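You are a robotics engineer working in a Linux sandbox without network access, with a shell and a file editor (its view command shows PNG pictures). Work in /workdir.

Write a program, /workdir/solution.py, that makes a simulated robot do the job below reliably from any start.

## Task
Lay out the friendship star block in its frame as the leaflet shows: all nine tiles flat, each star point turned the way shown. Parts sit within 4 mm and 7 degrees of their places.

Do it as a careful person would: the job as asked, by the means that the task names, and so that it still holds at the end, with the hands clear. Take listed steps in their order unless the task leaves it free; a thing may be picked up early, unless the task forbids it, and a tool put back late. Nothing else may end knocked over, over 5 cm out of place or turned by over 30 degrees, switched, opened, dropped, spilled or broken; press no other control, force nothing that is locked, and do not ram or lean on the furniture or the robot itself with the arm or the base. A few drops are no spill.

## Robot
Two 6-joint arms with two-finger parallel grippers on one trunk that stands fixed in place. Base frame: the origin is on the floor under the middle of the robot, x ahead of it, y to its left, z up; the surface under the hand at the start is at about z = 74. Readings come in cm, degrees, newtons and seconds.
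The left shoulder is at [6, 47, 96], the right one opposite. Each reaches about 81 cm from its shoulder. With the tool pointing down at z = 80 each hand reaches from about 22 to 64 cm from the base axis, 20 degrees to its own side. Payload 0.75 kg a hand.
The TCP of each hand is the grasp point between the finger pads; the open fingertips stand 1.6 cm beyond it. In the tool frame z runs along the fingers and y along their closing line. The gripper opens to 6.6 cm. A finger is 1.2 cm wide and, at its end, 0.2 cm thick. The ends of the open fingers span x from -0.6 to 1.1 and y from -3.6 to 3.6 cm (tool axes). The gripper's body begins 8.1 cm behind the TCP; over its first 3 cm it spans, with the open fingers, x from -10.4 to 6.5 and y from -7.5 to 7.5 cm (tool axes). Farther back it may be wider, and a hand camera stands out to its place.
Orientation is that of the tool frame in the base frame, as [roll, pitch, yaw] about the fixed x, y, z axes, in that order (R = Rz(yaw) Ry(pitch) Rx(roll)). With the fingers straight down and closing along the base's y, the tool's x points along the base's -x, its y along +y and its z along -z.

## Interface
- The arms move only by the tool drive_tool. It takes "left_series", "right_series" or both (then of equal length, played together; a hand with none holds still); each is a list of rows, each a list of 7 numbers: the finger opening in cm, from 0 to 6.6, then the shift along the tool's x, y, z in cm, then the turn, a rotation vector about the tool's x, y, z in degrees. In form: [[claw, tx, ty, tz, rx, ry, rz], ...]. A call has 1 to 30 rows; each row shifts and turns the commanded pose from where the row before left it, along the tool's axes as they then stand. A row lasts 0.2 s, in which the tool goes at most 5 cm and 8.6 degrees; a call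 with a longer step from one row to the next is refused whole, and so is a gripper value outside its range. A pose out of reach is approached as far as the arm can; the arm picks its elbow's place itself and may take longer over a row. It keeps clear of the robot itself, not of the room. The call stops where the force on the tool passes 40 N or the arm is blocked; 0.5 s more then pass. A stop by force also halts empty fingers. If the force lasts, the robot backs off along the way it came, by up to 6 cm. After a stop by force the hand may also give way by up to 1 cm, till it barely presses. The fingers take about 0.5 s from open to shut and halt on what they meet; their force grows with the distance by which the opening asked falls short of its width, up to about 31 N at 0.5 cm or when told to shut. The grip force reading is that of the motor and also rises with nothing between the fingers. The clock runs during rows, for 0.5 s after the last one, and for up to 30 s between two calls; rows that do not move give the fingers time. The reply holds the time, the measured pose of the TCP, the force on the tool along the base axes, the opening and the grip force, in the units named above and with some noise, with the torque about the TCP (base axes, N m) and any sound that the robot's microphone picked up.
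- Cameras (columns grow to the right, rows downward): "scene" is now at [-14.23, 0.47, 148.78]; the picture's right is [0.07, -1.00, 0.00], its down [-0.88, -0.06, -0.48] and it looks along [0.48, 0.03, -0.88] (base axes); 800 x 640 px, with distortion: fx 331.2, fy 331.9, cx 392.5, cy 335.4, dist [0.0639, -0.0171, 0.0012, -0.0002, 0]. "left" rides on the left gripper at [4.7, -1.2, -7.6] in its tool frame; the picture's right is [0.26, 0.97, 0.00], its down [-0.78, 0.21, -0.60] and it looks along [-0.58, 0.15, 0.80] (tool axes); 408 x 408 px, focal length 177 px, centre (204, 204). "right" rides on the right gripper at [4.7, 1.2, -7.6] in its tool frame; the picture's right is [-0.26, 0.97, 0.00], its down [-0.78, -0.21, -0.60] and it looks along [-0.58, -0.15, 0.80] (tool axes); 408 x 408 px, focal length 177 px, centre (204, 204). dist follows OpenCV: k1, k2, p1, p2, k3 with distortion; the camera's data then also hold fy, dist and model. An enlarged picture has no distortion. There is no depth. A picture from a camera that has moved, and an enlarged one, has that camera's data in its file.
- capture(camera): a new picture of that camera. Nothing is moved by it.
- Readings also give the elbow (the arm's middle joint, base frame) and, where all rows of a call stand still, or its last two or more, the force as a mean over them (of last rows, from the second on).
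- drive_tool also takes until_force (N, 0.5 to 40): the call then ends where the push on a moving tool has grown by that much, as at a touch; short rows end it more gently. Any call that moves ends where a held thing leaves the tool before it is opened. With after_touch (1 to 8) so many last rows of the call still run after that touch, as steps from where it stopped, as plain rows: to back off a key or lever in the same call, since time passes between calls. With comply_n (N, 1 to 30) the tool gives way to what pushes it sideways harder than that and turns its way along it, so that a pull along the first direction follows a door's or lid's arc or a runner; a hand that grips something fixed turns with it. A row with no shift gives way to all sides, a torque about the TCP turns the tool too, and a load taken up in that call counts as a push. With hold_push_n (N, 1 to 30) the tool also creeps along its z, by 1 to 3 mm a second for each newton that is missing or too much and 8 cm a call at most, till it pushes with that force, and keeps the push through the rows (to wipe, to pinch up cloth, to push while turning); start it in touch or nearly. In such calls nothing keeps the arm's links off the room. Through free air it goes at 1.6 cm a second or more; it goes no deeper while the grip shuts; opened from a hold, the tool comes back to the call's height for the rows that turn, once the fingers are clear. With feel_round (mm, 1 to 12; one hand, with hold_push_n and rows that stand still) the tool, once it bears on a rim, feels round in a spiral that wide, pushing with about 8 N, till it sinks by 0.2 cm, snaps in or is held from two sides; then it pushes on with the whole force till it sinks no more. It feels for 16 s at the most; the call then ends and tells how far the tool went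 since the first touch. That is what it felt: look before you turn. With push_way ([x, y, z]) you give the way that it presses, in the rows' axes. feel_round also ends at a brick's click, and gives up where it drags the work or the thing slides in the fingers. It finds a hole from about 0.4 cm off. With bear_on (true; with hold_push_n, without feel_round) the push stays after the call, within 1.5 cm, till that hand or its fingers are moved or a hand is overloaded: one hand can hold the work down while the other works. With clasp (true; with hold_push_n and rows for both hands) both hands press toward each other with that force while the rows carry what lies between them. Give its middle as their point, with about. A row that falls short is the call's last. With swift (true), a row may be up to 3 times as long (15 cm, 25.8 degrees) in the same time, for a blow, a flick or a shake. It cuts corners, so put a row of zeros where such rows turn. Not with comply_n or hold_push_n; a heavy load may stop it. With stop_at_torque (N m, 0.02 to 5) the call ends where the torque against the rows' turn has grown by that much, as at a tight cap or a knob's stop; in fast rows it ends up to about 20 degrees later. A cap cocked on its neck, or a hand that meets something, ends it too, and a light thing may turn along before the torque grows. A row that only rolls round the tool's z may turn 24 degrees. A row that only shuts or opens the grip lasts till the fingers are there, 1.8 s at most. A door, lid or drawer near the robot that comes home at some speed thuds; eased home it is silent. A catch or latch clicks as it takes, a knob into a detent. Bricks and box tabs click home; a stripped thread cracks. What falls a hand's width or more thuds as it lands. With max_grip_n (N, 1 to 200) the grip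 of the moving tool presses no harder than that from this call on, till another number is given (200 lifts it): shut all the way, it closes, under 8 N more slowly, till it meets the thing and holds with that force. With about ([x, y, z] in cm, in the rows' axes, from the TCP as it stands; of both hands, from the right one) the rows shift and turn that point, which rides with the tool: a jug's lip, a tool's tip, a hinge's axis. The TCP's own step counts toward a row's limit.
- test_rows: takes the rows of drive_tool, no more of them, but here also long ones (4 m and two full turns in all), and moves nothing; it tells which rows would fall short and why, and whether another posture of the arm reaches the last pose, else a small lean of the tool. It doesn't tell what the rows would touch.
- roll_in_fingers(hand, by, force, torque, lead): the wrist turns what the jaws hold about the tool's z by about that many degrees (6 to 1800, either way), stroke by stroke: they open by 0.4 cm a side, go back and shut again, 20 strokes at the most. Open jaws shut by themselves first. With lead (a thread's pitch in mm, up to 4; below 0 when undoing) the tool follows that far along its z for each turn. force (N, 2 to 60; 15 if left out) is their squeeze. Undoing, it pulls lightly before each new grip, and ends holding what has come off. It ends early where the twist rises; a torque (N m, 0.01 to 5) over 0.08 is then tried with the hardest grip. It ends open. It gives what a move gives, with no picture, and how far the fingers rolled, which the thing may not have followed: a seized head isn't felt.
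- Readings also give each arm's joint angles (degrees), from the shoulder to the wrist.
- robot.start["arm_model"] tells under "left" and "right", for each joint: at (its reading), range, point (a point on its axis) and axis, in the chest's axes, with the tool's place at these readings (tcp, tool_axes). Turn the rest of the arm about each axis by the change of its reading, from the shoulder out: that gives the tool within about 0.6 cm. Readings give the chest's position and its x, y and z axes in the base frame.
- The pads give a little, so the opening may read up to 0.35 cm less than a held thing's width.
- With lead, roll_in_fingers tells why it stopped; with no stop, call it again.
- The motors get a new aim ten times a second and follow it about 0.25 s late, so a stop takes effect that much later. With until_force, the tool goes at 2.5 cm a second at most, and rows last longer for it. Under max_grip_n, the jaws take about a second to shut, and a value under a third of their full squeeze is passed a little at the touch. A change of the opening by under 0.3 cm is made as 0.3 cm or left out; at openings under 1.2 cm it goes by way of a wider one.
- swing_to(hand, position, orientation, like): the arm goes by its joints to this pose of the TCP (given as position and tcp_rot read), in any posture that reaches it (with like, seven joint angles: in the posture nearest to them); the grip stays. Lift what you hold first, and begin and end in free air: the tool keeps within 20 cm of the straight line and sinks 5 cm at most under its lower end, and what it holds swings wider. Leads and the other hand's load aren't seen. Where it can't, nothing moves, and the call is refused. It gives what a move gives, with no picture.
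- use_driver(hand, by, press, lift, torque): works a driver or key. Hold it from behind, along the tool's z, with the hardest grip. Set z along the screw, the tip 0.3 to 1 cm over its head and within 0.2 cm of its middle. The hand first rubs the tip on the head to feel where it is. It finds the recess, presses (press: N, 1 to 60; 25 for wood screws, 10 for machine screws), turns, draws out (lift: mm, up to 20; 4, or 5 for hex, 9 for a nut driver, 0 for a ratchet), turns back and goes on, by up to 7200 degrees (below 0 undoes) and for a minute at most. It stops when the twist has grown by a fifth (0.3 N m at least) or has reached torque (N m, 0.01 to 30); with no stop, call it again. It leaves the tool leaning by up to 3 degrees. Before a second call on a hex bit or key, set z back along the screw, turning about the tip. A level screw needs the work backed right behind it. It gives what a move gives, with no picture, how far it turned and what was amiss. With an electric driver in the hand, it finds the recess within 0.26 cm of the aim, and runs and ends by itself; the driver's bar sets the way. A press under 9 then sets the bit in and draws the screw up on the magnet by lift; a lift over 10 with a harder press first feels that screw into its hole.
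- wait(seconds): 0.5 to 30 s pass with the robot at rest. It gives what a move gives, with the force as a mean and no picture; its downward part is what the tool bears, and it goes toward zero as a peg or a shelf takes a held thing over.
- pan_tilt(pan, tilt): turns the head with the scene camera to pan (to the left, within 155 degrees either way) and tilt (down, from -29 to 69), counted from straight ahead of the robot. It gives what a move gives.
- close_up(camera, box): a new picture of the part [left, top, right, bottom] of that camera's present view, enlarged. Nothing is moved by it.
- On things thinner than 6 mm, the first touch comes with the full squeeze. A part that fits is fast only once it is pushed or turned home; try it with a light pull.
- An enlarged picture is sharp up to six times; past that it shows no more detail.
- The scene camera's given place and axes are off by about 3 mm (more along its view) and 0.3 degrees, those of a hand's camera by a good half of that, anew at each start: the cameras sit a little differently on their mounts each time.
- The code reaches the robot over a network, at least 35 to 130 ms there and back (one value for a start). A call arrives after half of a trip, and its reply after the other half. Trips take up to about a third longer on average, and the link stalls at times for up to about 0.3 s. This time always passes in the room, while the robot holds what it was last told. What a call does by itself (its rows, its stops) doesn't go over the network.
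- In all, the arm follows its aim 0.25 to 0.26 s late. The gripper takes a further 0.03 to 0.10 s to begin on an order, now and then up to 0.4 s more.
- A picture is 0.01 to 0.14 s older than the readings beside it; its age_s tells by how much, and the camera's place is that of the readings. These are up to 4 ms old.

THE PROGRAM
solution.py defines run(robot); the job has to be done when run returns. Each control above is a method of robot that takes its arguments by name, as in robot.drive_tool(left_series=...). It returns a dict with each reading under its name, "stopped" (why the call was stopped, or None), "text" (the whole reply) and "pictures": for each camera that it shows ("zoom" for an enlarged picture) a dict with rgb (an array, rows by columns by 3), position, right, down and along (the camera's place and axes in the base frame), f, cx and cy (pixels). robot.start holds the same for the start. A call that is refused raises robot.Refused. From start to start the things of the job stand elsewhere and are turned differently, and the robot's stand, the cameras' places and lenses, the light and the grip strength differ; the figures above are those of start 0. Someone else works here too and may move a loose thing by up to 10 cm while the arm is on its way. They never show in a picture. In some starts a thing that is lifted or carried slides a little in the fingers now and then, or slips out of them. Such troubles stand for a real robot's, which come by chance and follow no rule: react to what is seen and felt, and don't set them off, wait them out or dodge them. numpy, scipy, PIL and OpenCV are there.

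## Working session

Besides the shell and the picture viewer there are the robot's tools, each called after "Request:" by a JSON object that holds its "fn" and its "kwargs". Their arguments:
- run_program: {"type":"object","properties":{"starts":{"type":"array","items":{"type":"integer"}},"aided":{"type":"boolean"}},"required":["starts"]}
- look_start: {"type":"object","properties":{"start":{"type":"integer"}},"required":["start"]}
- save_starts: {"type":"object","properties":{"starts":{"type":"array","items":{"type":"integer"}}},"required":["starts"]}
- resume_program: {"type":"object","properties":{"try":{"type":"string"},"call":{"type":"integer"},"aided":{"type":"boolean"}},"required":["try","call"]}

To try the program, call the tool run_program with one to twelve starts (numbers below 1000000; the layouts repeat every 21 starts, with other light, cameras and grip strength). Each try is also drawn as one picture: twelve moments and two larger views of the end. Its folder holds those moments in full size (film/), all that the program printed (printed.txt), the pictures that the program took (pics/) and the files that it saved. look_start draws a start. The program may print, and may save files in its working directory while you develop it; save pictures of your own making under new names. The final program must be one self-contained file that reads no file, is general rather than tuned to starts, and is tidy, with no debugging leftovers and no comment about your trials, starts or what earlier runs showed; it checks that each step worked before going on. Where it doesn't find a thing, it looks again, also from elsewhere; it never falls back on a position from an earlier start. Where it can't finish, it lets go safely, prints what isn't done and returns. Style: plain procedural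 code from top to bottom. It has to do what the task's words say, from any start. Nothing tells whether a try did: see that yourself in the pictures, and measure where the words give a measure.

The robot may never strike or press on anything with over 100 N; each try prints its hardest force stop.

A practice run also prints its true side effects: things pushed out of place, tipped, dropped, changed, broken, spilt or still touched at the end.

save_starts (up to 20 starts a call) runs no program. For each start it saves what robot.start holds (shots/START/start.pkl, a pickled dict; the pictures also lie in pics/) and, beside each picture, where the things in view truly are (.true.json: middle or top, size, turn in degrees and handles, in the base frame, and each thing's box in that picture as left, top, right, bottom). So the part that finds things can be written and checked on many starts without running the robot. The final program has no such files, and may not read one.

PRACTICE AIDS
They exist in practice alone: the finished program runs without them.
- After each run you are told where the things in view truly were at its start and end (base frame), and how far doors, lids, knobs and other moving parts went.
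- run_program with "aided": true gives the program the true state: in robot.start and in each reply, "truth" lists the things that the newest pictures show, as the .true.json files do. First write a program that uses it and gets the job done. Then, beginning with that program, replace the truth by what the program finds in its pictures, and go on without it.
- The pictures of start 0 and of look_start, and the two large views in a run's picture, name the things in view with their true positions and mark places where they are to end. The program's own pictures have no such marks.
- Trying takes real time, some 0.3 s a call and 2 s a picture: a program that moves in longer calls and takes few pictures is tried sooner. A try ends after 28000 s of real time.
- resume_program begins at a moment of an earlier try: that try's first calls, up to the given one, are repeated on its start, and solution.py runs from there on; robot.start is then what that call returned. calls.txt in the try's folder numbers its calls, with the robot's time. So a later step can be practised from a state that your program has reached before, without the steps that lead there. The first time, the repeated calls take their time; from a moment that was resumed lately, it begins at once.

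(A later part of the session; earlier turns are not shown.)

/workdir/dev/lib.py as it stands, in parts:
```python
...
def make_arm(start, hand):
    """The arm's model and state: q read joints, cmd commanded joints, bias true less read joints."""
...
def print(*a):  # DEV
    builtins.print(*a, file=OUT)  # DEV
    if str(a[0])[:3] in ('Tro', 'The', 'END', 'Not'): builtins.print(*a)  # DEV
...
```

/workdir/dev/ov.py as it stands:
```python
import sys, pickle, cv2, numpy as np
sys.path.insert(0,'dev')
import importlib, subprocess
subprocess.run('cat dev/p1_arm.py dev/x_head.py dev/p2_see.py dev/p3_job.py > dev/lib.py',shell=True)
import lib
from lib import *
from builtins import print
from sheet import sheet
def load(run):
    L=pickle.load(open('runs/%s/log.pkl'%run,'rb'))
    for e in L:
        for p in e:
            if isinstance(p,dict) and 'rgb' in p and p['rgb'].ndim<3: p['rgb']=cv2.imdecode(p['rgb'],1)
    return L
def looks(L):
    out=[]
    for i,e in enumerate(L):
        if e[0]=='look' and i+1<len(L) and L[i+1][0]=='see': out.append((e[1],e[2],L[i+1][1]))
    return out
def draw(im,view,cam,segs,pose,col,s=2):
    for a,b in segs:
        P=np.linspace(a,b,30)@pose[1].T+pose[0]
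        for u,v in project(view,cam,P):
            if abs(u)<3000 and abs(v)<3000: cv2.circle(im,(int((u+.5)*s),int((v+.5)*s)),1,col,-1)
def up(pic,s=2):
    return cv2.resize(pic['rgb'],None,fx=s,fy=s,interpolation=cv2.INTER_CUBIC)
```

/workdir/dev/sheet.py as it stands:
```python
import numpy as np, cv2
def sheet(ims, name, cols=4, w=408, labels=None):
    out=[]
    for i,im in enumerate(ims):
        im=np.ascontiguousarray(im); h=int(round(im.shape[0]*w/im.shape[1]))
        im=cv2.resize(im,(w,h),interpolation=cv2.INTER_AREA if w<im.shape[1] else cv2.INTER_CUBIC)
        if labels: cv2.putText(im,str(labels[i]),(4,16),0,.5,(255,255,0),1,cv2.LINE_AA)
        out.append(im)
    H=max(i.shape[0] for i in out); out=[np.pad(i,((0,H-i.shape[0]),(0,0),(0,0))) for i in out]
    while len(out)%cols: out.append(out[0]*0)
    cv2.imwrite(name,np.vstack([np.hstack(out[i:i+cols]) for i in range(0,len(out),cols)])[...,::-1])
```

Request:
{"fn": "run_program", "kwargs": {"starts": [10,11,12,13,17,14,18,19], "aided": true}}

```text
start 10: the program ran to its end; ended at 1095 s after 727 calls; force stops 0; side effects: none; picture: runs/018_start10/film.png
truly, at the start (base frame, cm): block frame middle [53.1, -5.8, 74.8], turned -83.0 degrees; corner tile middle [35.6, 11.7, 74.8], turned -123.0 degrees; star point tile middle [56.7, -42.2, 74.8], turned -64.0 degrees; corner tile middle [51.7, -32.1, 74.8], turned 17.0 degrees; star point tile middle [45.0, 17.5, 74.8], turned -138.0 degrees; centre tile middle [56.6, 16.3, 74.8], turned -19.0 degrees; star point tile middle [31.5, -18.7, 74.8], turned -158.0 degrees; corner tile middle [66.1, -32.4, 74.8], turned 177.0 degrees; star point tile middle [40.6, 34.6, 74.8], turned -164.0 degrees; corner tile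 middle [65.8, 26.7, 74.8], turned -85.0 degrees; star block leaflet middle [80.2, -6.4, 87.3], turned -93.0 degrees
truly, at the end (base frame, cm): block frame middle [52.5, -5.6, 74.8], turned -82.0 degrees; corner tile middle [48.0, -11.5, 75.6], turned -172.0 degrees; star point tile middle [57.4, -5.1, 75.6], turned -82.0 degrees; corner tile middle [56.7, 0.0, 75.6], turned 8.0 degrees; star point tile middle [51.7, -0.7, 75.6], turned 8.0 degrees; centre tile middle [52.4, -5.8, 75.6], turned -82.0 degrees; star point tile middle [53.1, -10.8, 75.6], turned -172.0 degrees; corner tile middle [58.1, -10.1, 75.6], turned -172.0 degrees; star point tile middle [47.4, -6.4, 75.6], turned 98.0 degrees; corner tile middle [46.7, -1.4, 75.6], turned -172.0 degrees
Trouble: test drop
Trouble: test drop
Trouble: test drop
Trouble: test drop
Trouble: the point is not where it was seen
Trouble: test drop
Trouble: test drop
Trouble: the frame is not where it was seen
Trouble: test drop
Trouble: test drop
Trouble: test drop
The block is laid: all nine tiles lie flat in the frame as the leaflet shows.
END laid 9

start 11: the program ran to its end; ended at 1069 s after 658 calls; force stops 0; side effects: none; picture: runs/018_start11/film.png
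truly, at the start (base frame, cm): block frame middle [54.9, 2.2, 74.8], turned -93.0 degrees; corner tile middle [54.4, 34.4, 74.8], turned 89.0 degrees; star point tile middle [56.1, -31.5, 74.8], turned -55.0 degrees; corner tile middle [46.7, -29.7, 74.8], turned 121.0 degrees; star point tile middle [50.0, 23.6, 74.8], turned 104.0 degrees; centre tile middle [31.5, 1.9, 74.8], turned -175.0 degrees; star point tile middle [44.0, -18.0, 74.8], turned 2.0 degrees; corner tile middle [52.6, -18.6, 74.8], turned 17.0 degrees; star point tile middle [35.1, 10.6, 74.8], turned 103.0 degrees; corner tile middle [59.8, 19.4, 74.8], turned 113.0 degrees
truly, at the end (base frame, cm): block frame middle [54.3, 1.5, 74.8], turned -94.0 degrees; corner tile middle [58.9, -3.9, 75.6], turned 86.0 degrees; star point tile middle [49.2, 2.0, 75.6], turned 86.0 degrees; corner tile middle [48.8, -3.1, 75.6], turned 176.0 degrees; star point tile middle [54.6, 6.7, 75.6], turned -4.0 degrees; centre tile middle [54.3, 1.6, 75.6], turned 176.0 degrees; star point tile middle [53.8, -3.5, 75.6], turned 176.0 degrees; corner tile middle [49.6, 7.0, 75.6], turned 86.0 degrees; star point tile middle [59.4, 1.2, 75.6], turned -94.0 degrees; corner tile middle [59.7, 6.3, 75.6], turned 176.0 degrees
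Trouble: test drop
Trouble: test drop
Trouble: test drop
Trouble: a move was stopped: stopped in row 4 (left hand): the held thing left the tool; the commanded pose is now the measured one
Trouble: test drop
Trouble: test drop
Trouble: test drop
Trouble: test drop
Trouble: test drop
The block is laid: all nine tiles lie flat in the frame as the leaflet shows.
END laid 9

start 12: the program ran to its end; ended at 1066 s after 676 calls; force stops 0; side effects: none; picture: runs/018_start12/film.png
truly, at the start (base frame, cm): block frame middle [39.8, -7.4, 74.8], turned -172.0 degrees; corner tile middle [50.0, 26.6, 74.8], turned 30.0 degrees; star point tile middle [33.7, -30.0, 74.8], turned 11.0 degrees; corner tile middle [60.2, -13.5, 74.8], turned -94.0 degrees; star point tile middle [57.8, 5.5, 74.8], turned 37.0 degrees; centre tile middle [54.1, 17.7, 74.8], turned -112.0 degrees; star point tile middle [41.8, -32.5, 74.8], turned -137.0 degrees; corner tile middle [68.0, -37.3, 74.8], turned 173.0 degrees; star point tile middle [34.8, 28.1, 74.8], turned 63.0 degrees; corner tile middle [64.6, 20.3, 74.8], turned 81.0 degrees
truly, at the end (base frame, cm): block frame middle [38.4, -7.9, 74.8], turned -172.0 degrees; corner tile middle [34.2, -13.8, 75.6], turned -82.0 degrees; star point tile middle [39.2, -13.1, 75.6], turned -172.0 degrees; corner tile middle [42.9, -2.3, 75.6], turned -172.0 degrees; star point tile middle [37.8, -3.0, 75.6], turned 9.0 degrees; centre tile middle [38.6, -8.1, 75.6], turned -172.0 degrees; star point tile middle [43.6, -7.4, 75.6], turned -82.0 degrees; corner tile middle [44.3, -12.4, 75.6], turned -172.0 degrees; star point tile middle [33.5, -8.7, 75.6], turned 98.0 degrees; corner tile middle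 [32.7, -3.7, 75.6], turned 8.0 degrees
Trouble: test drop
Trouble: test drop
Trouble: test drop
Trouble: a move was stopped: stopped in row 4 (right hand): the held thing left the tool; the commanded pose is now the measured one
Trouble: test drop
Trouble: test drop
Trouble: test drop
Trouble: a move was stopped: stopped in row 3 (right hand): the held thing left the tool; the commanded pose is now the measured one
Trouble: test drop
Trouble: test drop
The block is laid: all nine tiles lie flat in the frame as the leaflet shows.
END laid 9

start 13: the program ran to its end; ended at 1312 s after 808 calls; force stops 0; side effects: none; picture: runs/018_start13/film.png
truly, at the start (base frame, cm): block frame middle [57.4, -0.8, 74.8], turned -88.0 degrees; corner tile middle [32.1, 29.8, 74.8], turned -110.0 degrees; star point tile middle [42.7, -25.0, 74.8], turned 100.0 degrees; corner tile middle [54.1, -26.5, 74.8], turned -114.0 degrees; star point tile middle [29.8, -5.4, 74.8], turned 141.0 degrees; centre tile middle [60.2, 22.9, 74.8], turned 11.0 degrees; star point tile middle [65.7, -19.6, 74.8], turned 0.0 degrees; corner tile middle [48.1, -40.8, 74.8], turned -178.0 degrees; star point tile middle [37.4, 11.3, 74.8], turned -71.0 degrees; corner tile middle [62.7, 32.0, 74.8], turned 57.0 degrees
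truly, at the end (base frame, cm): block frame middle [56.9, 1.7, 74.8], turned -86.0 degrees; corner tile middle [52.0, -3.8, 75.6], turned -176.0 degrees; star point tile middle [56.4, 6.6, 75.6], turned 4.0 degrees; corner tile middle [62.2, -3.2, 75.6], turned -86.0 degrees; star point tile middle [61.9, 1.9, 75.6], turned -86.0 degrees; centre tile middle [56.8, 1.6, 75.6], turned -86.0 degrees; star point tile middle [57.1, -3.5, 75.6], turned -176.0 degrees; corner tile middle [61.5, 7.0, 75.6], turned -176.0 degrees; star point tile middle [51.7, 1.2, 75.6], turned 94.0 degrees; corner tile middle [51.4, 6.3, 75.6], turned -176.0 degrees
Trouble: test drop
Trouble: test drop
Trouble: test drop
Trouble: the corner is not where it was seen
Trouble: the fingers missed the corner
Trouble: test drop
Trouble: a move was stopped: stopped in row 4 (right hand): the held thing left the tool; the commanded pose is now the measured one
Trouble: test drop
Trouble: a move was stopped: stopped in row 6 (right hand): the held thing left the tool; the commanded pose is now the measured one
Trouble: test drop
Trouble: a move was stopped: stopped in row 9 (right hand): the held thing left the tool; the commanded pose is now the measured one
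Trouble: test drop
Trouble: test drop
Trouble: a move was stopped: stopped in row 14 (right hand): the held thing left the tool; the commanded pose is now the measured one
The block is laid: all nine tiles lie flat in the frame as the leaflet shows.
END laid 9

start 17: the program ran to its end; ended at 1150 s after 709 calls; force stops 0; side effects: none; picture: runs/018_start17/film.png
truly, at the start (base frame, cm): block frame middle [57.9, -14.8, 74.8], turned 88.0 degrees; corner tile middle [33.2, 11.2, 74.8], turned 123.0 degrees; star point tile middle [33.2, -29.2, 74.8], turned 33.0 degrees; corner tile middle [56.6, -39.6, 74.8], turned 40.0 degrees; star point tile middle [40.1, -8.9, 74.8], turned -104.0 degrees; centre tile middle [47.0, 26.7, 74.8], turned -16.0 degrees; star point tile middle [43.6, -35.1, 74.8], turned 119.0 degrees; corner tile middle [47.7, -48.3, 74.8], turned 141.0 degrees; star point tile middle [56.1, 15.1, 74.8], turned 59.0 degrees; corner tile middle [67.3, 10.5, 74.8], turned 14.0 degrees
truly, at the end (base frame, cm): block frame middle [57.3, -14.2, 74.8], turned 88.0 degrees; corner tile middle [51.9, -19.2, 75.6], turned 88.0 degrees; star point tile middle [57.5, -9.0, 75.6], turned -2.0 degrees; corner tile middle [62.1, -19.6, 75.6], turned -2.0 degrees; star point tile middle [62.4, -14.5, 75.6], turned -92.0 degrees; centre tile middle [57.3, -14.2, 75.6], turned -92.0 degrees; star point tile middle [57.0, -19.4, 75.6], turned 177.0 degrees; corner tile middle [62.5, -9.3, 75.6], turned 88.0 degrees; star point tile middle [52.2, -14.1, 75.6], turned 88.0 degrees; corner tile middle [52.3, -9.0, 75.6], turned -2.0 degrees
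Trouble: a move was stopped: stopped in row 16 (right hand): the held thing left the tool; the commanded pose is now the measured one
Trouble: test drop
Trouble: test drop
Trouble: test drop
Trouble: test drop
Trouble: a move was stopped: stopped in row 1 (right hand): the held thing left the tool; the commanded pose is now the measured one
Trouble: test drop
Trouble: a move was stopped: stopped in row 8 (right hand): the held thing left the tool; the commanded pose is now the measured one
Trouble: test drop
Trouble: test drop
Trouble: test drop
The block is laid: all nine tiles lie flat in the frame as the leaflet shows.
END laid 9

start 14: the program ran to its end; ended at 1066 s after 680 calls; force stops 0; side effects: none; picture: runs/018_start14/film.png
truly, at the start (base frame, cm): block frame middle [53.6, -8.7, 74.8], turned 1.0 degrees; corner tile middle [37.9, 12.7, 74.8], turned 8.0 degrees; star point tile middle [32.6, -15.4, 74.8], turned 20.0 degrees; corner tile middle [29.1, -32.0, 74.8], turned -104.0 degrees; star point tile middle [39.1, 29.6, 74.8], turned 11.0 degrees; centre tile middle [47.8, 30.9, 74.8], turned 61.0 degrees; star point tile middle [57.7, -24.9, 74.8], turned -135.0 degrees; corner tile middle [45.8, -37.8, 74.8], turned 115.0 degrees; star point tile middle [61.0, 8.7, 74.8], turned 57.0 degrees; corner tile middle [63.3, 24.3, 74.8], turned -111.0 degrees
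truly, at the end (base frame, cm): block frame middle [53.3, -8.5, 74.8], turned 1.0 degrees; corner tile middle [48.4, -13.8, 75.6], turned -89.0 degrees; star point tile middle [58.4, -8.5, 75.6], turned -89.0 degrees; corner tile middle [58.2, -3.4, 75.6], turned -88.0 degrees; star point tile middle [48.3, -8.7, 75.6], turned 91.0 degrees; centre tile middle [53.4, -8.6, 75.6], turned 1.0 degrees; star point tile middle [53.4, -13.7, 75.6], turned -179.0 degrees; corner tile middle [58.5, -13.6, 75.6], turned 91.0 degrees; star point tile middle [53.1, -3.5, 75.6], turned 3.0 degrees; corner tile middle [48.0, -3.7, 75.6], turned -178.0 degrees
Trouble: test drop
Trouble: test drop
Trouble: test drop
Trouble: test drop
Trouble: test drop
Trouble: test drop
Trouble: test drop
Trouble: test drop
Trouble: test drop
The block is laid: all nine tiles lie flat in the frame as the leaflet shows.
END laid 9

start 18: the program ran to its end; ended at 631 s after 437 calls; force stops 0; side effects: none; picture: runs/018_start18/film.png
truly, at the start (base frame, cm): block frame middle [57.4, -8.2, 74.8], turned -94.0 degrees; corner tile middle [52.8, 13.5, 74.8], turned 135.0 degrees; star point tile middle [46.3, -36.8, 74.8], turned -121.0 degrees; corner tile middle [58.5, -38.9, 74.8], turned -162.0 degrees; star point tile middle [44.0, 16.9, 74.8], turned 41.0 degrees; centre tile middle [39.0, 1.9, 74.8], turned -39.0 degrees; star point tile middle [64.6, -26.6, 74.8], turned -177.0 degrees; corner tile middle [34.3, -12.2, 74.8], turned -12.0 degrees; star point tile middle [46.0, 29.7, 74.8], turned -30.0 degrees; corner tile middle [61.5, 12.5, 74.8], turned -27.0 degrees
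truly, at the end (base frame, cm): block frame middle [45.6, -18.4, 74.8], turned -96.0 degrees; corner tile middle [52.8, 13.5, 74.8], turned 135.0 degrees; star point tile middle [46.3, -36.8, 74.8], turned -121.0 degrees; corner tile middle [50.2, -23.8, 75.6], turned 84.0 degrees; star point tile middle [44.0, 16.9, 74.8], turned 41.0 degrees; centre tile middle [39.0, 1.9, 74.8], turned -39.0 degrees; star point tile middle [60.8, -36.1, 74.8], turned -116.0 degrees; corner tile middle [27.1, -12.4, 74.8], turned -5.0 degrees; star point tile middle [46.0, 29.7, 74.8], turned -30.0 degrees; corner tile middle [56.6, 24.3, 74.8], turned -19.0 degrees
Trouble: test drop
Trouble: test drop
Trouble: the hand does not come down where it should
Trouble: the hand does not come down where it should
Trouble: the hand does not come down where it should
Trouble: the hand does not come down where it should
Trouble: the hand does not come down where it should
Trouble: the hand does not come down where it should
Trouble: the hand does not come down where it should
Trouble: the hand does not come down where it should
Trouble: the hand does not come down where it should
Trouble: the hand does not come down where it should
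Trouble: the hand does not come down where it should
Trouble: the hand does not come down where it should
Trouble: the hand does not come down where it should
Trouble: the hand does not come down where it should
Trouble: the hand does not come down where it should
Trouble: the hand does not come down where it should
Trouble: the hand does not come down where it should
Trouble: the hand does not come down where it should
Trouble: the hand does not come down where it should
Trouble: the hand does not come down where it should
Trouble: the hand does not come down where it should
Not done: 8 of the nine tiles are not in their places.
END laid 1

start 19: the program ran to its end; ended at 1122 s after 729 calls; force stops 0; side effects: none; picture: runs/018_start19/film.png
truly, at the start (base frame, cm): block frame middle [50.3, -13.2, 74.8], turned -91.0 degrees; corner tile middle [33.6, 2.6, 74.8], turned -1.0 degrees; star point tile middle [48.6, -30.5, 74.8], turned 31.0 degrees; corner tile middle [66.9, -44.6, 74.8], turned 80.0 degrees; star point tile middle [44.4, 6.7, 74.8], turned -121.0 degrees; centre tile middle [66.8, 15.9, 74.8], turned -39.0 degrees; star point tile middle [58.8, -34.4, 74.8], turned 62.0 degrees; corner tile middle [45.1, -51.0, 74.8], turned 84.0 degrees; star point tile middle [55.5, 24.4, 74.8], turned 20.0 degrees; corner tile middle [64.2, 7.3, 74.8], turned -121.0 degrees
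truly, at the end (base frame, cm): block frame middle [50.0, -12.5, 74.8], turned -93.0 degrees; corner tile middle [55.3, -7.7, 75.6], turned -2.0 degrees; star point tile middle [49.8, -17.7, 75.6], turned 177.0 degrees; corner tile middle [54.8, -17.9, 75.6], turned 87.0 degrees; star point tile middle [50.2, -7.5, 75.6], turned -2.0 degrees; centre tile middle [50.0, -12.6, 75.6], turned 177.0 degrees; star point tile middle [55.1, -12.8, 75.6], turned -93.0 degrees; corner tile middle [44.7, -17.4, 75.6], turned 87.0 degrees; star point tile middle [44.9, -12.4, 75.6], turned 87.0 degrees; corner tile middle [45.1, -7.2, 75.6], turned 88.0 degrees
Trouble: test drop
Trouble: test drop
Trouble: test drop
Trouble: the fingers missed the corner
Trouble: test drop
Trouble: a move was stopped: stopped in row 30 (right hand): the held thing left the tool; the commanded pose is now the measured one
Trouble: test drop
Trouble: a move was stopped: stopped in row 5 (right hand): the held thing left the tool; the commanded pose is now the measured one
Trouble: test drop
Trouble: test drop
Trouble: test drop
Trouble: test drop
The block is laid: all nine tiles lie flat in the frame as the leaflet shows.
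END laid 9
```

```bash
cd /workdir && grep -n "" runs/018_start18/log.txt | sed -n 1,140p | cut -c1-200
```

```text
1:calibrated left [ 4.83 -1.35 -7.77] [1.   1.   0.89 1.  ] [-0.14 -0.07  0.25  0.01] 6.6
2:calibrated right [ 4.97  1.18 -8.04] [0.94 0.94 1.   1.  ] [ 0.21  0.03 -0.09 -0.07] 6.6
3:star {1: np.float64(0.974348756975154), -1: np.float64(0.8536985089028589)}
4:survey [0. 0.] [58.09 -8.1 ] -4.3 9 
5:shift right corner [ 34.72 -12.12  75.6 ] to [ 27.  -12.   75.6] cost 0.1 True
6:   see corner True [1.   0.94 1.   1.  ] [-0.16  0.09 -0.  ] 0.5 bias [-0.08 -0.15 -0.09  0.52 -0.26  1.2 ]
7:   lower 0 [-0.04  0.01  0.24] trim -0.01
8:      sank [-0.05 -0.02 -0.03]
9:   grip 4.97 [-0.02 -0.03 -0.07]
10:   route [ 34.57 -11.72] [] [ 27. -12.]
11:survey [-0.08  0.04] [58.01 -8.06] -4.3 9 
12:pull [58.01 -8.06 74.  ] [ 45. -18.  74.] [ 0.25 -9.19  0.92]
13:   see frame True [1.   0.   0.   0.94 0.72 0.   0.   1.  ] [-0.47  0.14 -0.  ] -0.1 bias [-0.22 -0.13 -0.1   1.42 -0.23  0.75]
14:   lower 0 [0.02 0.01 0.08] trim 0.00
15:   grip 2.83 [0.07 0.12 0.04]
16:survey [-0.32  0.11] [ 45.92 -18.12] -5.8 9 
17:shift left corner [61.78 12.68 75.6 ] to [57.  24.  75.6] cost 1.2 True
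18:   see corner True [1.   0.72 0.72 1.   0.5 ] [-0.02 -0.08 -0.  ] -0.3 bias [-0.06 -0.37 -0.17  0.47 -0.04  0.95]
19:   lower 0 [ 0.04 -0.04  0.03] trim -0.01
20:   grip 4.97 [ 0.11 -0.08  0.11]
21:   route [61.65 12.68] [] [57. 24.]
22:survey [-0.33  0.07] [ 45.91 -18.16] -5.8 9 
23:shift right point [ 64.8 -26.5  75.6] to [ 61.  -49.   75.6] cost 0.7 True
24:   see point True [1.   1.   0.   1.   0.89] [-0.09  0.17  0.  ] -0.0 bias [-0.24 -0.12 -0.08  1.38 -0.16  0.73]
25:   lower 0 [-0.13 -0.19  0.05] trim 0.08
26:   grip 4.97 [ 0.04 -0.18  0.08]
27:   route [ 65.04 -26.25] [array([ 53., -33.]), array([ 53., -42.])] [ 61. -49.]
28:survey [-0.37  0.16] [ 45.87 -18.07] -5.8 9 
29:lay [0 0] corner [ 58.57 -38.64  75.6 ] entry [-0.6 -0.6] False
30:   see corner True [1.   1.   1.   1.   0.67] [-0.   -0.06 -0.  ] 0.1 bias [-0.2  -0.12 -0.09  1.29 -0.06  0.81]
31:   lower 0 [ 0.06 -0.06  0.21] trim 0.11
32:      sank [-0.05 -0.07 -0.08]
33:   grip 4.97 [-0.09 -0.05 -0.12]
34:DROP (np.int64(0), np.int64(0)) [ 27.13 -10.71  75.6 ] [26.9, -11.1, 76.4] 11.0 0 shift [-0.37  0.13  0.  ]
35:Trouble: test drop
36:survey [-0.37  0.13] [ 45.87 -18.11] -5.8 8 
37:survey [-0.37  0.13] [ 45.91 -18.18] -5.8 8 
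38:stray [ 27.83 -11.03  75.6 ] [('corner', '0.89', array([ 27.87, -11.06,  75.6 ])), ('corner', '0.83', array([ 27.29, -10.92,  76.56]))]
39:stray [ 27.14 -12.09  75.6 ] [('corner', '0.91', array([ 27.89, -11.05,  75.6 ])), ('corner', '0.83', array([ 27.19, -10.9 ,  76.68]))]
40:stray [ 61.11 -49.19  75.6 ] [('corner', '0.56', array([ 58.28, -47.51,  77.72])), ('corner', '0.51', array([ 55.44, -45.72,  80.34]))]
41:settled corner askew [ 27.02 -10.84  77.2 ] [0. 0. 0.] 10.8 score 0.91
42:shift right corner [ 27.02 -10.84  77.2 ] to [29.  -2.  75.6] cost 0.2 True
43:   see corner True [0.94 1.   0.89 0.72 0.78] [-0.07  0.12 -0.06] 0.9 bias [-0.2  -0.14 -0.09  1.28 -0.03  0.85]
44:   lower 0 [0.18 0.07 0.06] trim -0.13
45:   grip 4.97 [0.19 0.05 0.03]
46:   route [ 26.83 -10.85] [] [29. -2.]
47:survey [-0.41  0.19] [ 45.87 -18.13] -5.8 9 
48:lay [0 0] corner [29.09 -2.02 75.6 ] entry [-0.6 -0.6] False
49:   see corner True [1.   0.89 1.   0.94 0.89] [-0.04  0.12 -0.  ] 0.1 bias [-0.21 -0.2  -0.12  1.29  0.01  0.88]
50:   lower 0 [ 0.02 -0.06  0.18] trim -0.05
51:      sank [-0.04 -0.16 -0.14]
52:   grip 4.97 [-0.08 -0.18 -0.2 ]
53:   route [28.94 -1.71] [] [ 45.54 -21.36]
54:   held [0.62 1.   0.83 1.   1.  ] [-0.01 -0.01 -0.82] [-0.11 -0.01  0.04] [ 0.02 -0.19 -0.02] 4.97
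55:   see frame True [1.   1.05 0.   0.97 0.   1.   1.   1.  ] [-0.26  0.26  0.  ] 0.1 bias [-0.52 -0.15 -0.08  2.74  0.01  0.29]
56:   lower 0 [ 0.21  0.04 -0.06] trim -0.11
57:   held [0.62 1.   0.86 1.   1.  ] [-0.02 -0.03 -0.81] [-0.01 -0.02  0.01] [ 0.02 -0.26 -0.03] 4.97
58:   see frame True [1.   0.   0.   0.96 0.   0.   0.   1.  ] [-0.01  0.02 -0.  ] -0.1 bias [-0.47 -0.16 -0.08  2.72  0.01  0.28]
59:   slid [-0.16 -0.36] height 0.10 depth 0.82 tilt [0.43 0.16 0.07]
60:survey [-0.43  0.25] [ 45.85 -18.07] -5.9 9 co f 5.02 -4.88 y0.4 t1.1
61:lay [0 1] point [ 61.1  -49.17  75.6 ] entry [-0.6  -0.96] True
62:   see point True [1.   1.   1.   1.   0.61] [-0.13  0.27  0.  ] 0.2 bias [-0.49 -0.14 -0.07  2.73  0.01  0.33]
63:   lower 0 [-0.25  0.17 -0.21] trim 0.10
64:   lower 1 [ 0.18 -0.12  0.49] trim 0.23
65:      sank [ 0.09 -0.12  0.03]
66:   grip 4.97 [ 0.17 -0.12  0.01]
67:DROP (np.int64(0), np.int64(1)) [ 27.1  -10.94  75.6 ] [28.0, -11.9, 76.4] 61.0 0 shift [-0.49  0.38  0.  ]
68:Trouble: test drop
69:survey [-0.49  0.38] [ 45.78 -17.94] -5.8 8 co f 5.01 -4.88 y0.4 t1.1
70:survey [-0.49  0.38] [ 45.78 -17.94] -5.8 8 co f 5.02 -4.89 y0.4 t1.0
71:stray [ 28.76 -11.67  75.6 ] [('point', '0.96', array([ 28.88, -11.65,  75.6 ])), ('point', '0.84', array([ 28.09, -11.46,  76.85]))]
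72:stray [ 27.14 -12.09  75.6 ] [('point', '0.96', array([ 28.92, -11.66,  75.6 ])), ('point', '0.92', array([ 28.03, -11.39,  76.9 ]))]
73:stray [ 46.32 -36.56  75.6 ] [('point', '0.75', array([ 45.3 , -35.8 ,  76.89])), ('point', '0.62', array([ 45.2 , -35.58,  76.43]))]
74:settled point askew [ 27.99 -11.42  77.2 ] [0. 0. 0.] -29.6 score 0.96
75:shift right point [ 27.99 -11.42  77.2 ] to [29.  -2.  75.6] cost 0.0 True
76:   see point True [0.83 0.83 0.94 0.83] [-0.33 -0.19  0.05] 0.1 bias [-0.46 -0.11 -0.1   2.71  0.02  0.35]
77:   see point True [1.   1.   0.94 0.83 0.89] [ 0.11  0.26 -0.16] 0.4 bias [-0.42 -0.15 -0.1   2.7   0.01  0.37]
78:   lower 0 [ 1.08 -0.51  1.11] trim -0.20
79:   lower 1 [ 0.51 -0.11 -0.06] trim -0.38
80:   lower 2 [ 0.22 -0.29 -0.22] trim -0.34
81:   grip 4.97 [ 0.23 -0.31 -0.24]
82:   route [ 28.35 -11.62] [] [29. -2.]
83:survey [-0.6   0.42] [ 45.67 -17.9 ] -5.8 9 co f 5.02 -4.89 y0.4 t1.1
84:lay [0 1] point [29.9  -2.48 75.6 ] entry [-0.6  -0.95] False
85:   see point True [1.   0.67 1.   1.  ] [-0.19  0.06 -0.  ] -0.0 bias [-0.41 -0.17 -0.11  2.69  0.01  0.36]
86:   lower 0 [ 0.7 -0.2  0.4] trim -0.08
87:   lower 1 [ 0.45 -0.15 -0.04] trim -0.26
88:   lower 2 [ 0.17 -0.01  0.05] trim -0.23
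89:   grip 4.97 [0.14 0.12 0.05]
90:   route [30.3  -2.66] [] [ 45.75 -17.11]
91:   held [1.   0.   0.78 0.   1.  ] [ 0.44  0.   -0.68] [ 0.1   0.   -0.07] [-0.   -0.25  0.  ] 4.97
92:   see frame True [1.   1.   1.   0.   0.84 0.   1.   0.66] [-0.13  0.27  0.  ] 0.1 bias [-0.47 -0.17 -0.09  3.   -0.17  0.25]
93:   lower 0 [ 0.6  -0.02 -0.35] trim -0.51
94:   lower 1 [ 0.67 -0.01  0.68] trim -0.33
95:   lower 2 [ 0.14 -0.26 -0.6 ] trim -0.51
96:   lower 3 [-0.12 -0.36 -0.67] trim -0.33
97:Trouble: the hand does not come down where it should
98:   route [ 50.16 -17.24] [array([ 53., -18.]), array([ 59., -30.])] [ 60. -35.]
99:survey [-0.7   0.45] [ 45.58 -17.87] -5.8 9 co f 5.02 -4.88 y0.4 t1.1
100:lay [0 1] point [ 60.64 -35.7   75.6 ] entry [-0.6  -0.96] True
101:   see point True [1. 1. 1. 1.] [0.12 0.25 0.  ] -0.2 bias [-0.46 -0.14 -0.07  2.99 -0.15  0.18]
102:   lower 0 [ 0.58 -0.14 -0.66] trim -0.28
103:   lower 1 [ 0.86 -0.03  1.04] trim -0.10
104:Trouble: the hand does not come down where it should
105:survey [-0.64  0.57] [ 45.64 -17.75] -5.8 9 co f 5.02 -4.88 y0.4 t1.1
106:lay [0 1] point [ 60.7  -35.59  75.6 ] entry [-0.6  -0.96] True
107:   see point True [1. 1. 1. 1.] [0.02 0.13 0.  ] -0.1 bias [-0.44 -0.14 -0.06  2.99 -0.13  0.14]
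108:   lower 0 [ 0.75 -0.05 -0.75] trim -0.28
109:   lower 1 [ 0.72 -0.    0.57] trim -0.10
110:   lower 2 [0.6  0.03 0.82] trim -0.28
111:Trouble: the hand does not come down where it should
112:survey [-0.63  0.64] [ 45.65 -17.68] -5.8 9 co f 5.02 -4.88 y0.4 t1.1
113:lay [0 1] point [ 60.72 -35.53  75.6 ] entry [-0.6  -0.96] True
114:   see point True [1. 1. 1. 1.] [0.   0.08 0.  ] -0.1 bias [-0.42 -0.13 -0.05  2.98 -0.11  0.12]
115:   lower 0 [1.37 0.26 1.07] trim -0.22
116:   lower 1 [0.95 0.18 0.73] trim -0.40
117:Trouble: the hand does not come down where it should
118:survey [-0.62  0.68] [ 45.66 -17.64] -5.8 9 co f 5.01 -4.88 y0.4 t1.1
119:lay [0 1] point [ 60.72 -35.49  75.6 ] entry [-0.6  -0.96] True
120:   see point True [1. 1. 1. 1.] [-0.02  0.07  0.  ] -0.1 bias [-0.4  -0.12 -0.05  2.97 -0.08  0.1 ]
121:   lower 0 [0.87 0.18 0.23] trim -0.28
122:   lower 1 [0.84 0.17 0.77] trim -0.42
123:Trouble: the hand does not come down where it should
124:survey [-0.64  0.71] [ 45.64 -17.61] -5.8 9 co f 5.01 -4.89 y0.4 t1.1
125:lay [0 1] point [ 60.71 -35.46  75.6 ] entry [-0.6  -0.95] True
126:   see point True [1. 1. 1. 1.] [-0.03  0.05 -0.  ] -0.0 bias [-0.38 -0.12 -0.04  2.96 -0.06  0.1 ]
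127:   lower 0 [ 0.76  0.01 -0.56] trim -0.28
128:   lower 1 [1.03 0.14 1.01] trim -0.10
129:Trouble: the hand does not come down where it should
130:survey [-0.65  0.74] [ 45.63 -17.58] -5.8 9 co f 5.02 -4.89 y0.4 t1.1
131:lay [0 1] point [ 60.69 -35.43  75.6 ] entry [-0.6  -0.95] True
132:   see point True [1. 1. 1. 1.] [-0.04  0.04  0.  ] -0.0 bias [-0.36 -0.12 -0.04  2.96 -0.04  0.11]
133:   lower 0 [ 1.2  -0.01  0.61] trim -0.28
134:   lower 1 [0.98 0.11 0.76] trim -0.46
135:Trouble: the hand does not come down where it should
136:survey [-0.67  0.76] [ 45.61 -17.56] -5.8 9 co f 5.02 -4.89 y0.4 t1.1
137:lay [0 1] point [ 60.67 -35.4   75.6 ] entry [-0.6  -0.95] True
138:   see point True [1. 1. 1. 1.] [-0.    0.01  0.  ] -0.1 bias [-0.34 -0.11 -0.04  2.95 -0.01  0.11]
139:   lower 0 [1.07 0.21 0.47] trim -0.28
140:   lower 1 [1.   0.19 0.79] trim -0.46
```

```bash
cd /workdir && cat > dev/t35.py <<'EOF'
from ov import *
L=load('018_start18')
start=pickle.load(open('shots/18/start.pkl','rb'))
arm=make_arm(start,'right')
n=0
for e in L:
    if e[0]=='move' and e[1]=='right':
        n+=1
        _,h,q0,q,lead,cmd,qr,step=e
        if 55<n<125: print(n,step,'q',q.round(0),'err',qr-q,'cmd-q',cmd-qr)
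EOF
python dev/t35.py | cut -c1-170; sed -n 1,3p runs/018_start18/calls.txt | cut -c1-300; grep -v -E "drive_tool|capture|close_up" runs/018_start18/calls.txt | head -20 | cut -c1-200
```

```text
56 1 q [ -2.  51.  61.  -3.  69. 107.] err [ 0.26 -0.05 -0.31 -0.01  0.01  0.21] cmd-q [-0.54 -0.42 -0.69 -0.19 -0.11 -0.66]
57 0.8 q [ -2.  52.  61.  -3.  67. 107.] err [ 0.21  0.1   0.2   0.01 -0.33 -0.09] cmd-q [-0.49 -0.56 -0.2  -0.2   0.23 -0.36]
58 0.8 q [ -2.  53.  61.  -3.  66. 107.] err [ 0.17  0.6  -0.24 -0.    0.48 -0.09] cmd-q [-0.45 -1.07 -0.05 -0.2  -0.58 -0.06]
59 1.5 q [ -2.  52.  60.  -3.  68. 107.] err [ 0.01 -0.18  0.3  -0.01 -0.07  0.18] cmd-q [-0.29 -2.03 -1.3  -0.19  0.27 -0.18]
60 0.8 q [ -2.  54.  61.  -3.  66. 107.] err [-0.01 -0.12  0.01 -0.12 -0.12  0.18] cmd-q [-0.27 -0.35 -1.01 -0.05  0.02 -0.63]
61 1.5 q [ -2.  50.  61.  -3.  69. 107.] err [-0.04  0.49 -0.67 -0.02  0.76 -0.16] cmd-q [-0.08 -2.7   0.01 -0.16 -0.56 -0.09]
62 3 q [ 60.  26. 104.  -2.  51. 178.] err [-1.47 -0.54  0.16  0.7   0.57 -2.69] cmd-q [ 1.75  0.16 -1.16 -0.5  -0.37  2.94]
63 1.5 q [ 58.  24. 104.  -2.  52. 175.] err [-1.44 -0.41  0.12  0.75  0.26 -2.43] cmd-q [ 1.72 -1.36 -1.12 -0.95 -0.06  2.68]
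64 4 q [-18. -18. 122.  -3.  77. -19.] err [-0.3   3.05 -2.4  -0.05  0.03 -0.91] cmd-q [ 0.02 -3.32  1.4  -0.15  0.17  0.46]
65 4 q [ 59.  26. 102.  -3.  52.  -2.] err [-1.29 -0.07  0.51  0.83 -0.43 -2.72] cmd-q [ 1.57 -0.31 -1.51 -0.89  0.63  2.27]
66 4 q [ 59.  24. 106.  -2.  47.  -4.] err [-1.08  0.1   0.15  0.9  -0.35 -2.  ] cmd-q [ 1.36 -1.87 -0.15 -0.7   0.25  2.25]
67 1 q [ 59.  27. 104.  -3.  49.  -3.] err [-1.46 -0.08  0.03  0.81 -0.08 -2.49] cmd-q [ 1.74 -0.3  -1.03 -1.01  0.28  2.74]
68 0.8 q [ 59.  29. 104.  -3.  47.  -3.] err [-1.69 -0.22 -0.13  0.89  0.19 -3.18] cmd-q [ 1.97 -0.16  0.13 -1.09 -0.29  3.43]
69 0.8 q [ 59.  31. 104.  -2.  44.  -3.] err [-1.94 -1.54 -0.09  0.9   1.19 -3.47] cmd-q [ 2.22  1.16  0.09 -1.1  -1.29  3.72]
70 1.5 q [ 59.  29. 104.  -3.  46.  -2.] err [-1.38 -0.2   0.17  0.8   0.07 -2.78] cmd-q [ 1.66 -1.58 -0.75 -1.    0.13  3.03]
71 0.8 q [ 59.  31. 104.  -3.  44.  -2.] err [-1.52 -0.2  -0.04  1.01 -0.14 -3.07] cmd-q [ 1.8  -0.18 -0.55 -1.21  0.04  3.32]
72 1.5 q [ 60.  29. 104.  -3.  46.  -2.] err [-1.4  -0.29 -0.03  0.72 -0.12 -2.26] cmd-q [ 1.68 -1.49 -0.57 -0.92  0.32  2.51]
73 0.8 q [ 60.  31. 104.  -3.  44.  -2.] err [-1.55 -0.11  0.32  0.9  -0.3  -3.05] cmd-q [ 1.83 -0.27 -0.32 -1.1   0.2   3.3 ]
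74 1.5 q [ 59.  28. 104.  -2.  47.  -4.] err [-1.23 -0.02  0.07  0.86 -0.02 -2.49] cmd-q [ 1.51 -1.76 -1.07 -1.06  0.22  2.74]
75 3 q [63. 42. 78. -3. 60. -5.] err [-1.   -0.42  1.    0.72 -0.53 -1.79] cmd-q [ 1.28 -0.02 -2.   -0.92  0.73  2.04]
76 0.8 q [63. 47. 78. -3. 55. -5.] err [-1.15 -0.56  0.39  0.7   0.01 -2.19] cmd-q [ 1.43  0.12 -1.39 -0.9  -0.11  2.44]
77 1.5 q [62. 40. 77. -2. 63. -7.] err [-0.97 -0.09  0.12  0.73  0.01 -2.21] cmd-q [ 1.25 -1.97 -1.12 -0.93  0.19  2.46]
78 4 q [-18. -18. 122.  -3.  76. -19.] err [-0.12  3.18 -2.61 -0.18  0.06 -0.76] cmd-q [-0.16 -3.44  1.61 -0.02  0.14  0.31]
79 4 q [62. 41. 77. -3. 62. 82.] err [-1.05 -0.16  0.32  1.07 -0.07 -2.39] cmd-q [ 1.33 -0.28 -1.32 -0.87  0.27  2.64]
80 1 q [62. 42. 78. -3. 60. 83.] err [-1.22 -0.1  -0.25  0.83  0.   -2.36] cmd-q [ 1.5  -0.34 -0.11 -1.03 -0.1   2.61]
81 0.8 q [62. 44. 78. -3. 58. 83.] err [-1.19 -0.22  0.5   0.84 -0.5  -2.26] cmd-q [ 1.47 -0.22 -0.5  -1.04  0.4   2.51]
82 0.8 q [62. 45. 78. -3. 57. 83.] err [-1.02 -0.56  0.38  0.63 -0.55 -2.16] cmd-q [ 1.3   0.12 -1.38 -0.83  0.45  2.41]
83 1.5 q [62. 43. 78. -3. 58. 83.] err [-1.24 -0.23  0.16  0.73 -0.21 -2.38] cmd-q [ 1.52 -1.83 -1.16 -0.93  0.41  2.63]
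84 0.8 q [62. 45. 79. -3. 57. 83.] err [-1.11 -0.07 -0.    0.74 -0.3  -1.98] cmd-q [ 1.39 -0.37 -1.   -0.94  0.2   2.23]
85 1.5 q [63. 43. 78. -3. 58. 83.] err [-0.92 -0.35  0.01  0.74 -0.25 -1.89] cmd-q [ 1.2  -1.71 -1.01 -0.94  0.45  2.14]
86 0.8 q [63. 45. 79. -3. 56. 83.] err [-0.86 -0.16  0.04  0.43 -0.33 -1.49] cmd-q [ 1.14 -0.27 -0.61 -0.63  0.23  1.74]
87 1.5 q [62. 41. 79. -2. 60. 82.] err [-0.48 -0.52  0.53  0.43 -0.51 -1.43] cmd-q [ 0.72 -1.54 -1.53 -0.63  0.71  1.68]
88 3 q [ 38.  38.  78.  -3.  64. -47.] err [-1.13  0.9  -1.27  0.43  0.6  -2.01] cmd-q [ 0.85 -1.34  0.27 -0.63 -0.4   1.56]
89 1.5 q [ 35.  47.  66.  -4.  68. -50.] err [-0.8   1.31 -2.    0.44  1.06 -2.09] cmd-q [ 0.52 -1.77  1.   -0.64 -0.86  1.64]
90 0.8 q [ 35.  48.  66.  -4.  67. -50.] err [-0.88  0.64 -2.64  0.45  1.44 -1.7 ] cmd-q [ 1.16 -2.8   2.64 -0.65 -1.54  1.95]
91 0.8 q [ 35.  50.  66.  -4.  65. -50.] err [-0.61  1.25 -2.51  0.64  1.55 -1.72] cmd-q [ 0.89 -1.71  2.51 -0.84 -1.65  1.97]
92 1.5 q [ 35.  48.  67.  -4.  67. -50.] err [-0.7   1.65 -2.46  0.56  1.15 -1.86] cmd-q [ 0.98 -3.81  2.46 -0.76 -1.03  2.11]
93 0.8 q [ 35.  49.  67.  -4.  65. -50.] err [-0.7   0.06 -1.94  0.37  1.05 -1.78] cmd-q [ 0.98 -2.21  1.94 -0.57 -1.15  2.03]
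94 1.5 q [ 35.  47.  68.  -4.  66. -50.] err [-0.82  0.96 -1.36  0.34  0.51 -1.83] cmd-q [ 1.1  -3.11  1.36 -0.54 -0.35  2.08]
95 0.8 q [ 35.  49.  68.  -4.  64. -50.] err [-0.77  1.02 -1.52  0.37  0.51 -1.75] cmd-q [ 1.05 -1.47  1.52 -0.57 -0.61  2.  ]
96 1.5 q [ 35.  47.  67.  -4.  66. -49.] err [-0.89  1.23 -1.21  0.36  0.51 -1.86] cmd-q [ 1.17 -3.38  1.21 -0.56 -0.31  2.11]
97 0.8 q [ 35.  49.  68.  -4.  64. -49.] err [-0.85  1.32 -1.57  0.45  1.07 -1.68] cmd-q [ 1.13 -1.77  1.57 -0.65 -1.17  1.93]
98 3 q [ 14.  52.  57.  -4.  72. -50.] err [-0.72  2.42 -3.71  0.24  1.68 -1.23] cmd-q [ 0.44 -4.65  3.71 -0.43 -1.78  1.47]
99 0.8 q [ 14.  56.  57.  -4.  68. -50.] err [-0.77  1.52 -3.82  0.34  2.44 -1.37] cmd-q [ 1.05 -1.99  3.82 -0.54 -2.54  1.62]
100 1.5 q [ 13.  52.  53.  -3.  76. -52.] err [-0.04  2.43 -3.8   0.31  1.76 -0.95] cmd-q [ 0.32 -4.68  2.8  -0.49 -1.56  1.08]
101 4 q [-18. -18. 122.  -3.  77. -19.] err [-0.28  2.43 -2.77  0.01  0.58 -0.99] cmd-q [ 0.   -3.67  2.77 -0.13 -0.38  1.24]
102 4 q [12. 52. 55. -3. 73. 37.] err [-0.36  2.36 -3.89  0.59  2.02 -1.5 ] cmd-q [ 0.64 -2.83  2.89 -0.67 -1.82  1.75]
103 1 q [12. 54. 55. -3. 72. 38.] err [-0.48  1.29 -4.22  0.28  2.17 -1.56] cmd-q [ 0.76 -3.54  4.22 -0.48 -2.27  1.81]
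104 0.8 q [12. 55. 55. -3. 70. 38.] err [-0.42  1.11 -4.3   0.47  2.11 -1.56] cmd-q [ 0.7  -3.11  4.3  -0.67 -2.21  1.81]
105 0.8 q [12. 57. 55. -3. 68. 38.] err [-0.43  2.48 -3.92  0.46  1.99 -1.46] cmd-q [ 0.71 -2.96  3.92 -0.66 -2.09  1.71]
106 1.5 q [12. 54. 56. -3. 70. 38.] err [-0.55  2.38 -3.69  0.46  1.65 -1.56] cmd-q [ 0.83 -4.63  3.69 -0.66 -1.75  1.81]
107 0.8 q [12. 56. 56. -3. 68. 38.] err [-0.48  0.77 -3.57  0.48  1.82 -1.46] cmd-q [ 0.76 -3.02  3.57 -0.68 -1.92  1.71]
108 1.5 q [12. 53. 51. -3. 75. 36.] err [ 0.04  3.1  -5.    0.33  2.59 -0.75] cmd-q [ 0.24 -5.38  4.   -0.53 -2.39  1.  ]
109 4 q [-18. -18. 122.  -3.  77. -19.] err [-0.85  2.84 -2.72 -0.07  0.33 -1.36] cmd-q [ 0.57 -4.08  2.72 -0.13 -0.13  0.91]
110 4 q [12. 52. 55. -3. 73. 37.] err [-0.34  2.56 -4.03  0.59  2.25 -1.44] cmd-q [ 0.62 -3.04  3.03 -0.56 -2.05  1.69]
111 1 q [12. 54. 55. -3. 72. 38.] err [-0.45  1.72 -4.86  0.35  3.   -1.55] cmd-q [ 0.73 -3.97  4.86 -0.55 -3.1   1.8 ]
112 0.8 q [12. 55. 55. -3. 70. 38.] err [-0.35  1.29 -4.86  0.38  2.6  -1.35] cmd-q [ 0.63 -3.54  4.86 -0.58 -2.7   1.6 ]
113 0.8 q [12. 57. 55. -3. 68. 38.] err [-0.34  3.03 -4.85  0.38  2.33 -1.05] cmd-q [ 0.62 -3.51  4.85 -0.58 -2.43  1.3 ]
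114 1.5 q [12. 54. 57. -3. 70. 38.] err [-0.4   3.27 -5.58  0.46  2.68 -1.13] cmd-q [ 0.68 -5.51  5.58 -0.66 -2.78  1.38]
115 0.8 q [12. 56. 57. -3. 68. 38.] err [-0.4   1.68 -4.44  0.46  2.42 -1.13] cmd-q [ 0.68 -3.92  4.44 -0.66 -2.52  1.38]
116 1.5 q [12. 54. 58. -3. 69. 38.] err [-0.41  2.82 -4.6   0.37  2.11 -1.19] cmd-q [ 0.69 -5.05  4.6  -0.57 -2.21  1.44]
117 0.8 q [12. 55. 58. -3. 67. 38.] err [-0.44  1.28 -4.54  0.56  2.54 -1.39] cmd-q [ 0.72 -3.51  4.54 -0.76 -2.64  1.64]
118 1.5 q [12. 53. 52. -2. 75. 36.] err [ 0.05  2.97 -4.61  0.24  2.09 -0.76] cmd-q [ 0.23 -5.24  3.61 -0.44 -1.89  1.01]
119 4 q [-18. -18. 122.  -3.  77. -19.] err [-0.63  3.08 -2.83  0.02  0.12 -1.2 ] cmd-q [ 0.35 -4.31  2.83 -0.22  0.08  0.75]
120 4 q [12. 52. 54. -3. 73. 37.] err [-0.12  3.24 -5.41  0.47  2.88 -1.12] cmd-q [ 0.4  -3.71  4.41 -0.63 -2.68  1.37]
121 1 q [12. 54. 55. -3. 72. 38.] err [-0.15  2.75 -5.4   0.57  2.64 -1.24] cmd-q [ 0.43 -5.    5.4  -0.77 -2.74  1.49]
122 0.8 q [12. 55. 55. -3. 70. 38.] err [-0.16  2.46 -5.54  0.57  2.73 -1.24] cmd-q [ 0.44 -4.71  5.54 -0.77 -2.83  1.49]
123 0.8 q [12. 57. 55. -3. 68. 38.] err [-0.16  1.63 -5.6   0.37  2.99 -1.14] cmd-q [ 0.44 -3.88  5.6  -0.57 -3.09  1.39]
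124 1.5 q [12. 54. 57. -3. 69. 38.] err [-0.13  2.87 -4.56  0.46  2.07 -1.1 ] cmd-q [ 0.41 -5.11  4.56 -0.66 -2.17  1.35]
1 2.4 s swing_to
2 4.0 s swing_to
3 5.2 s pan_tilt
1 2.4 s swing_to
2 4.0 s swing_to
3 5.2 s pan_tilt
79 117.8 s pan_tilt
138 212.1 s pan_tilt
```

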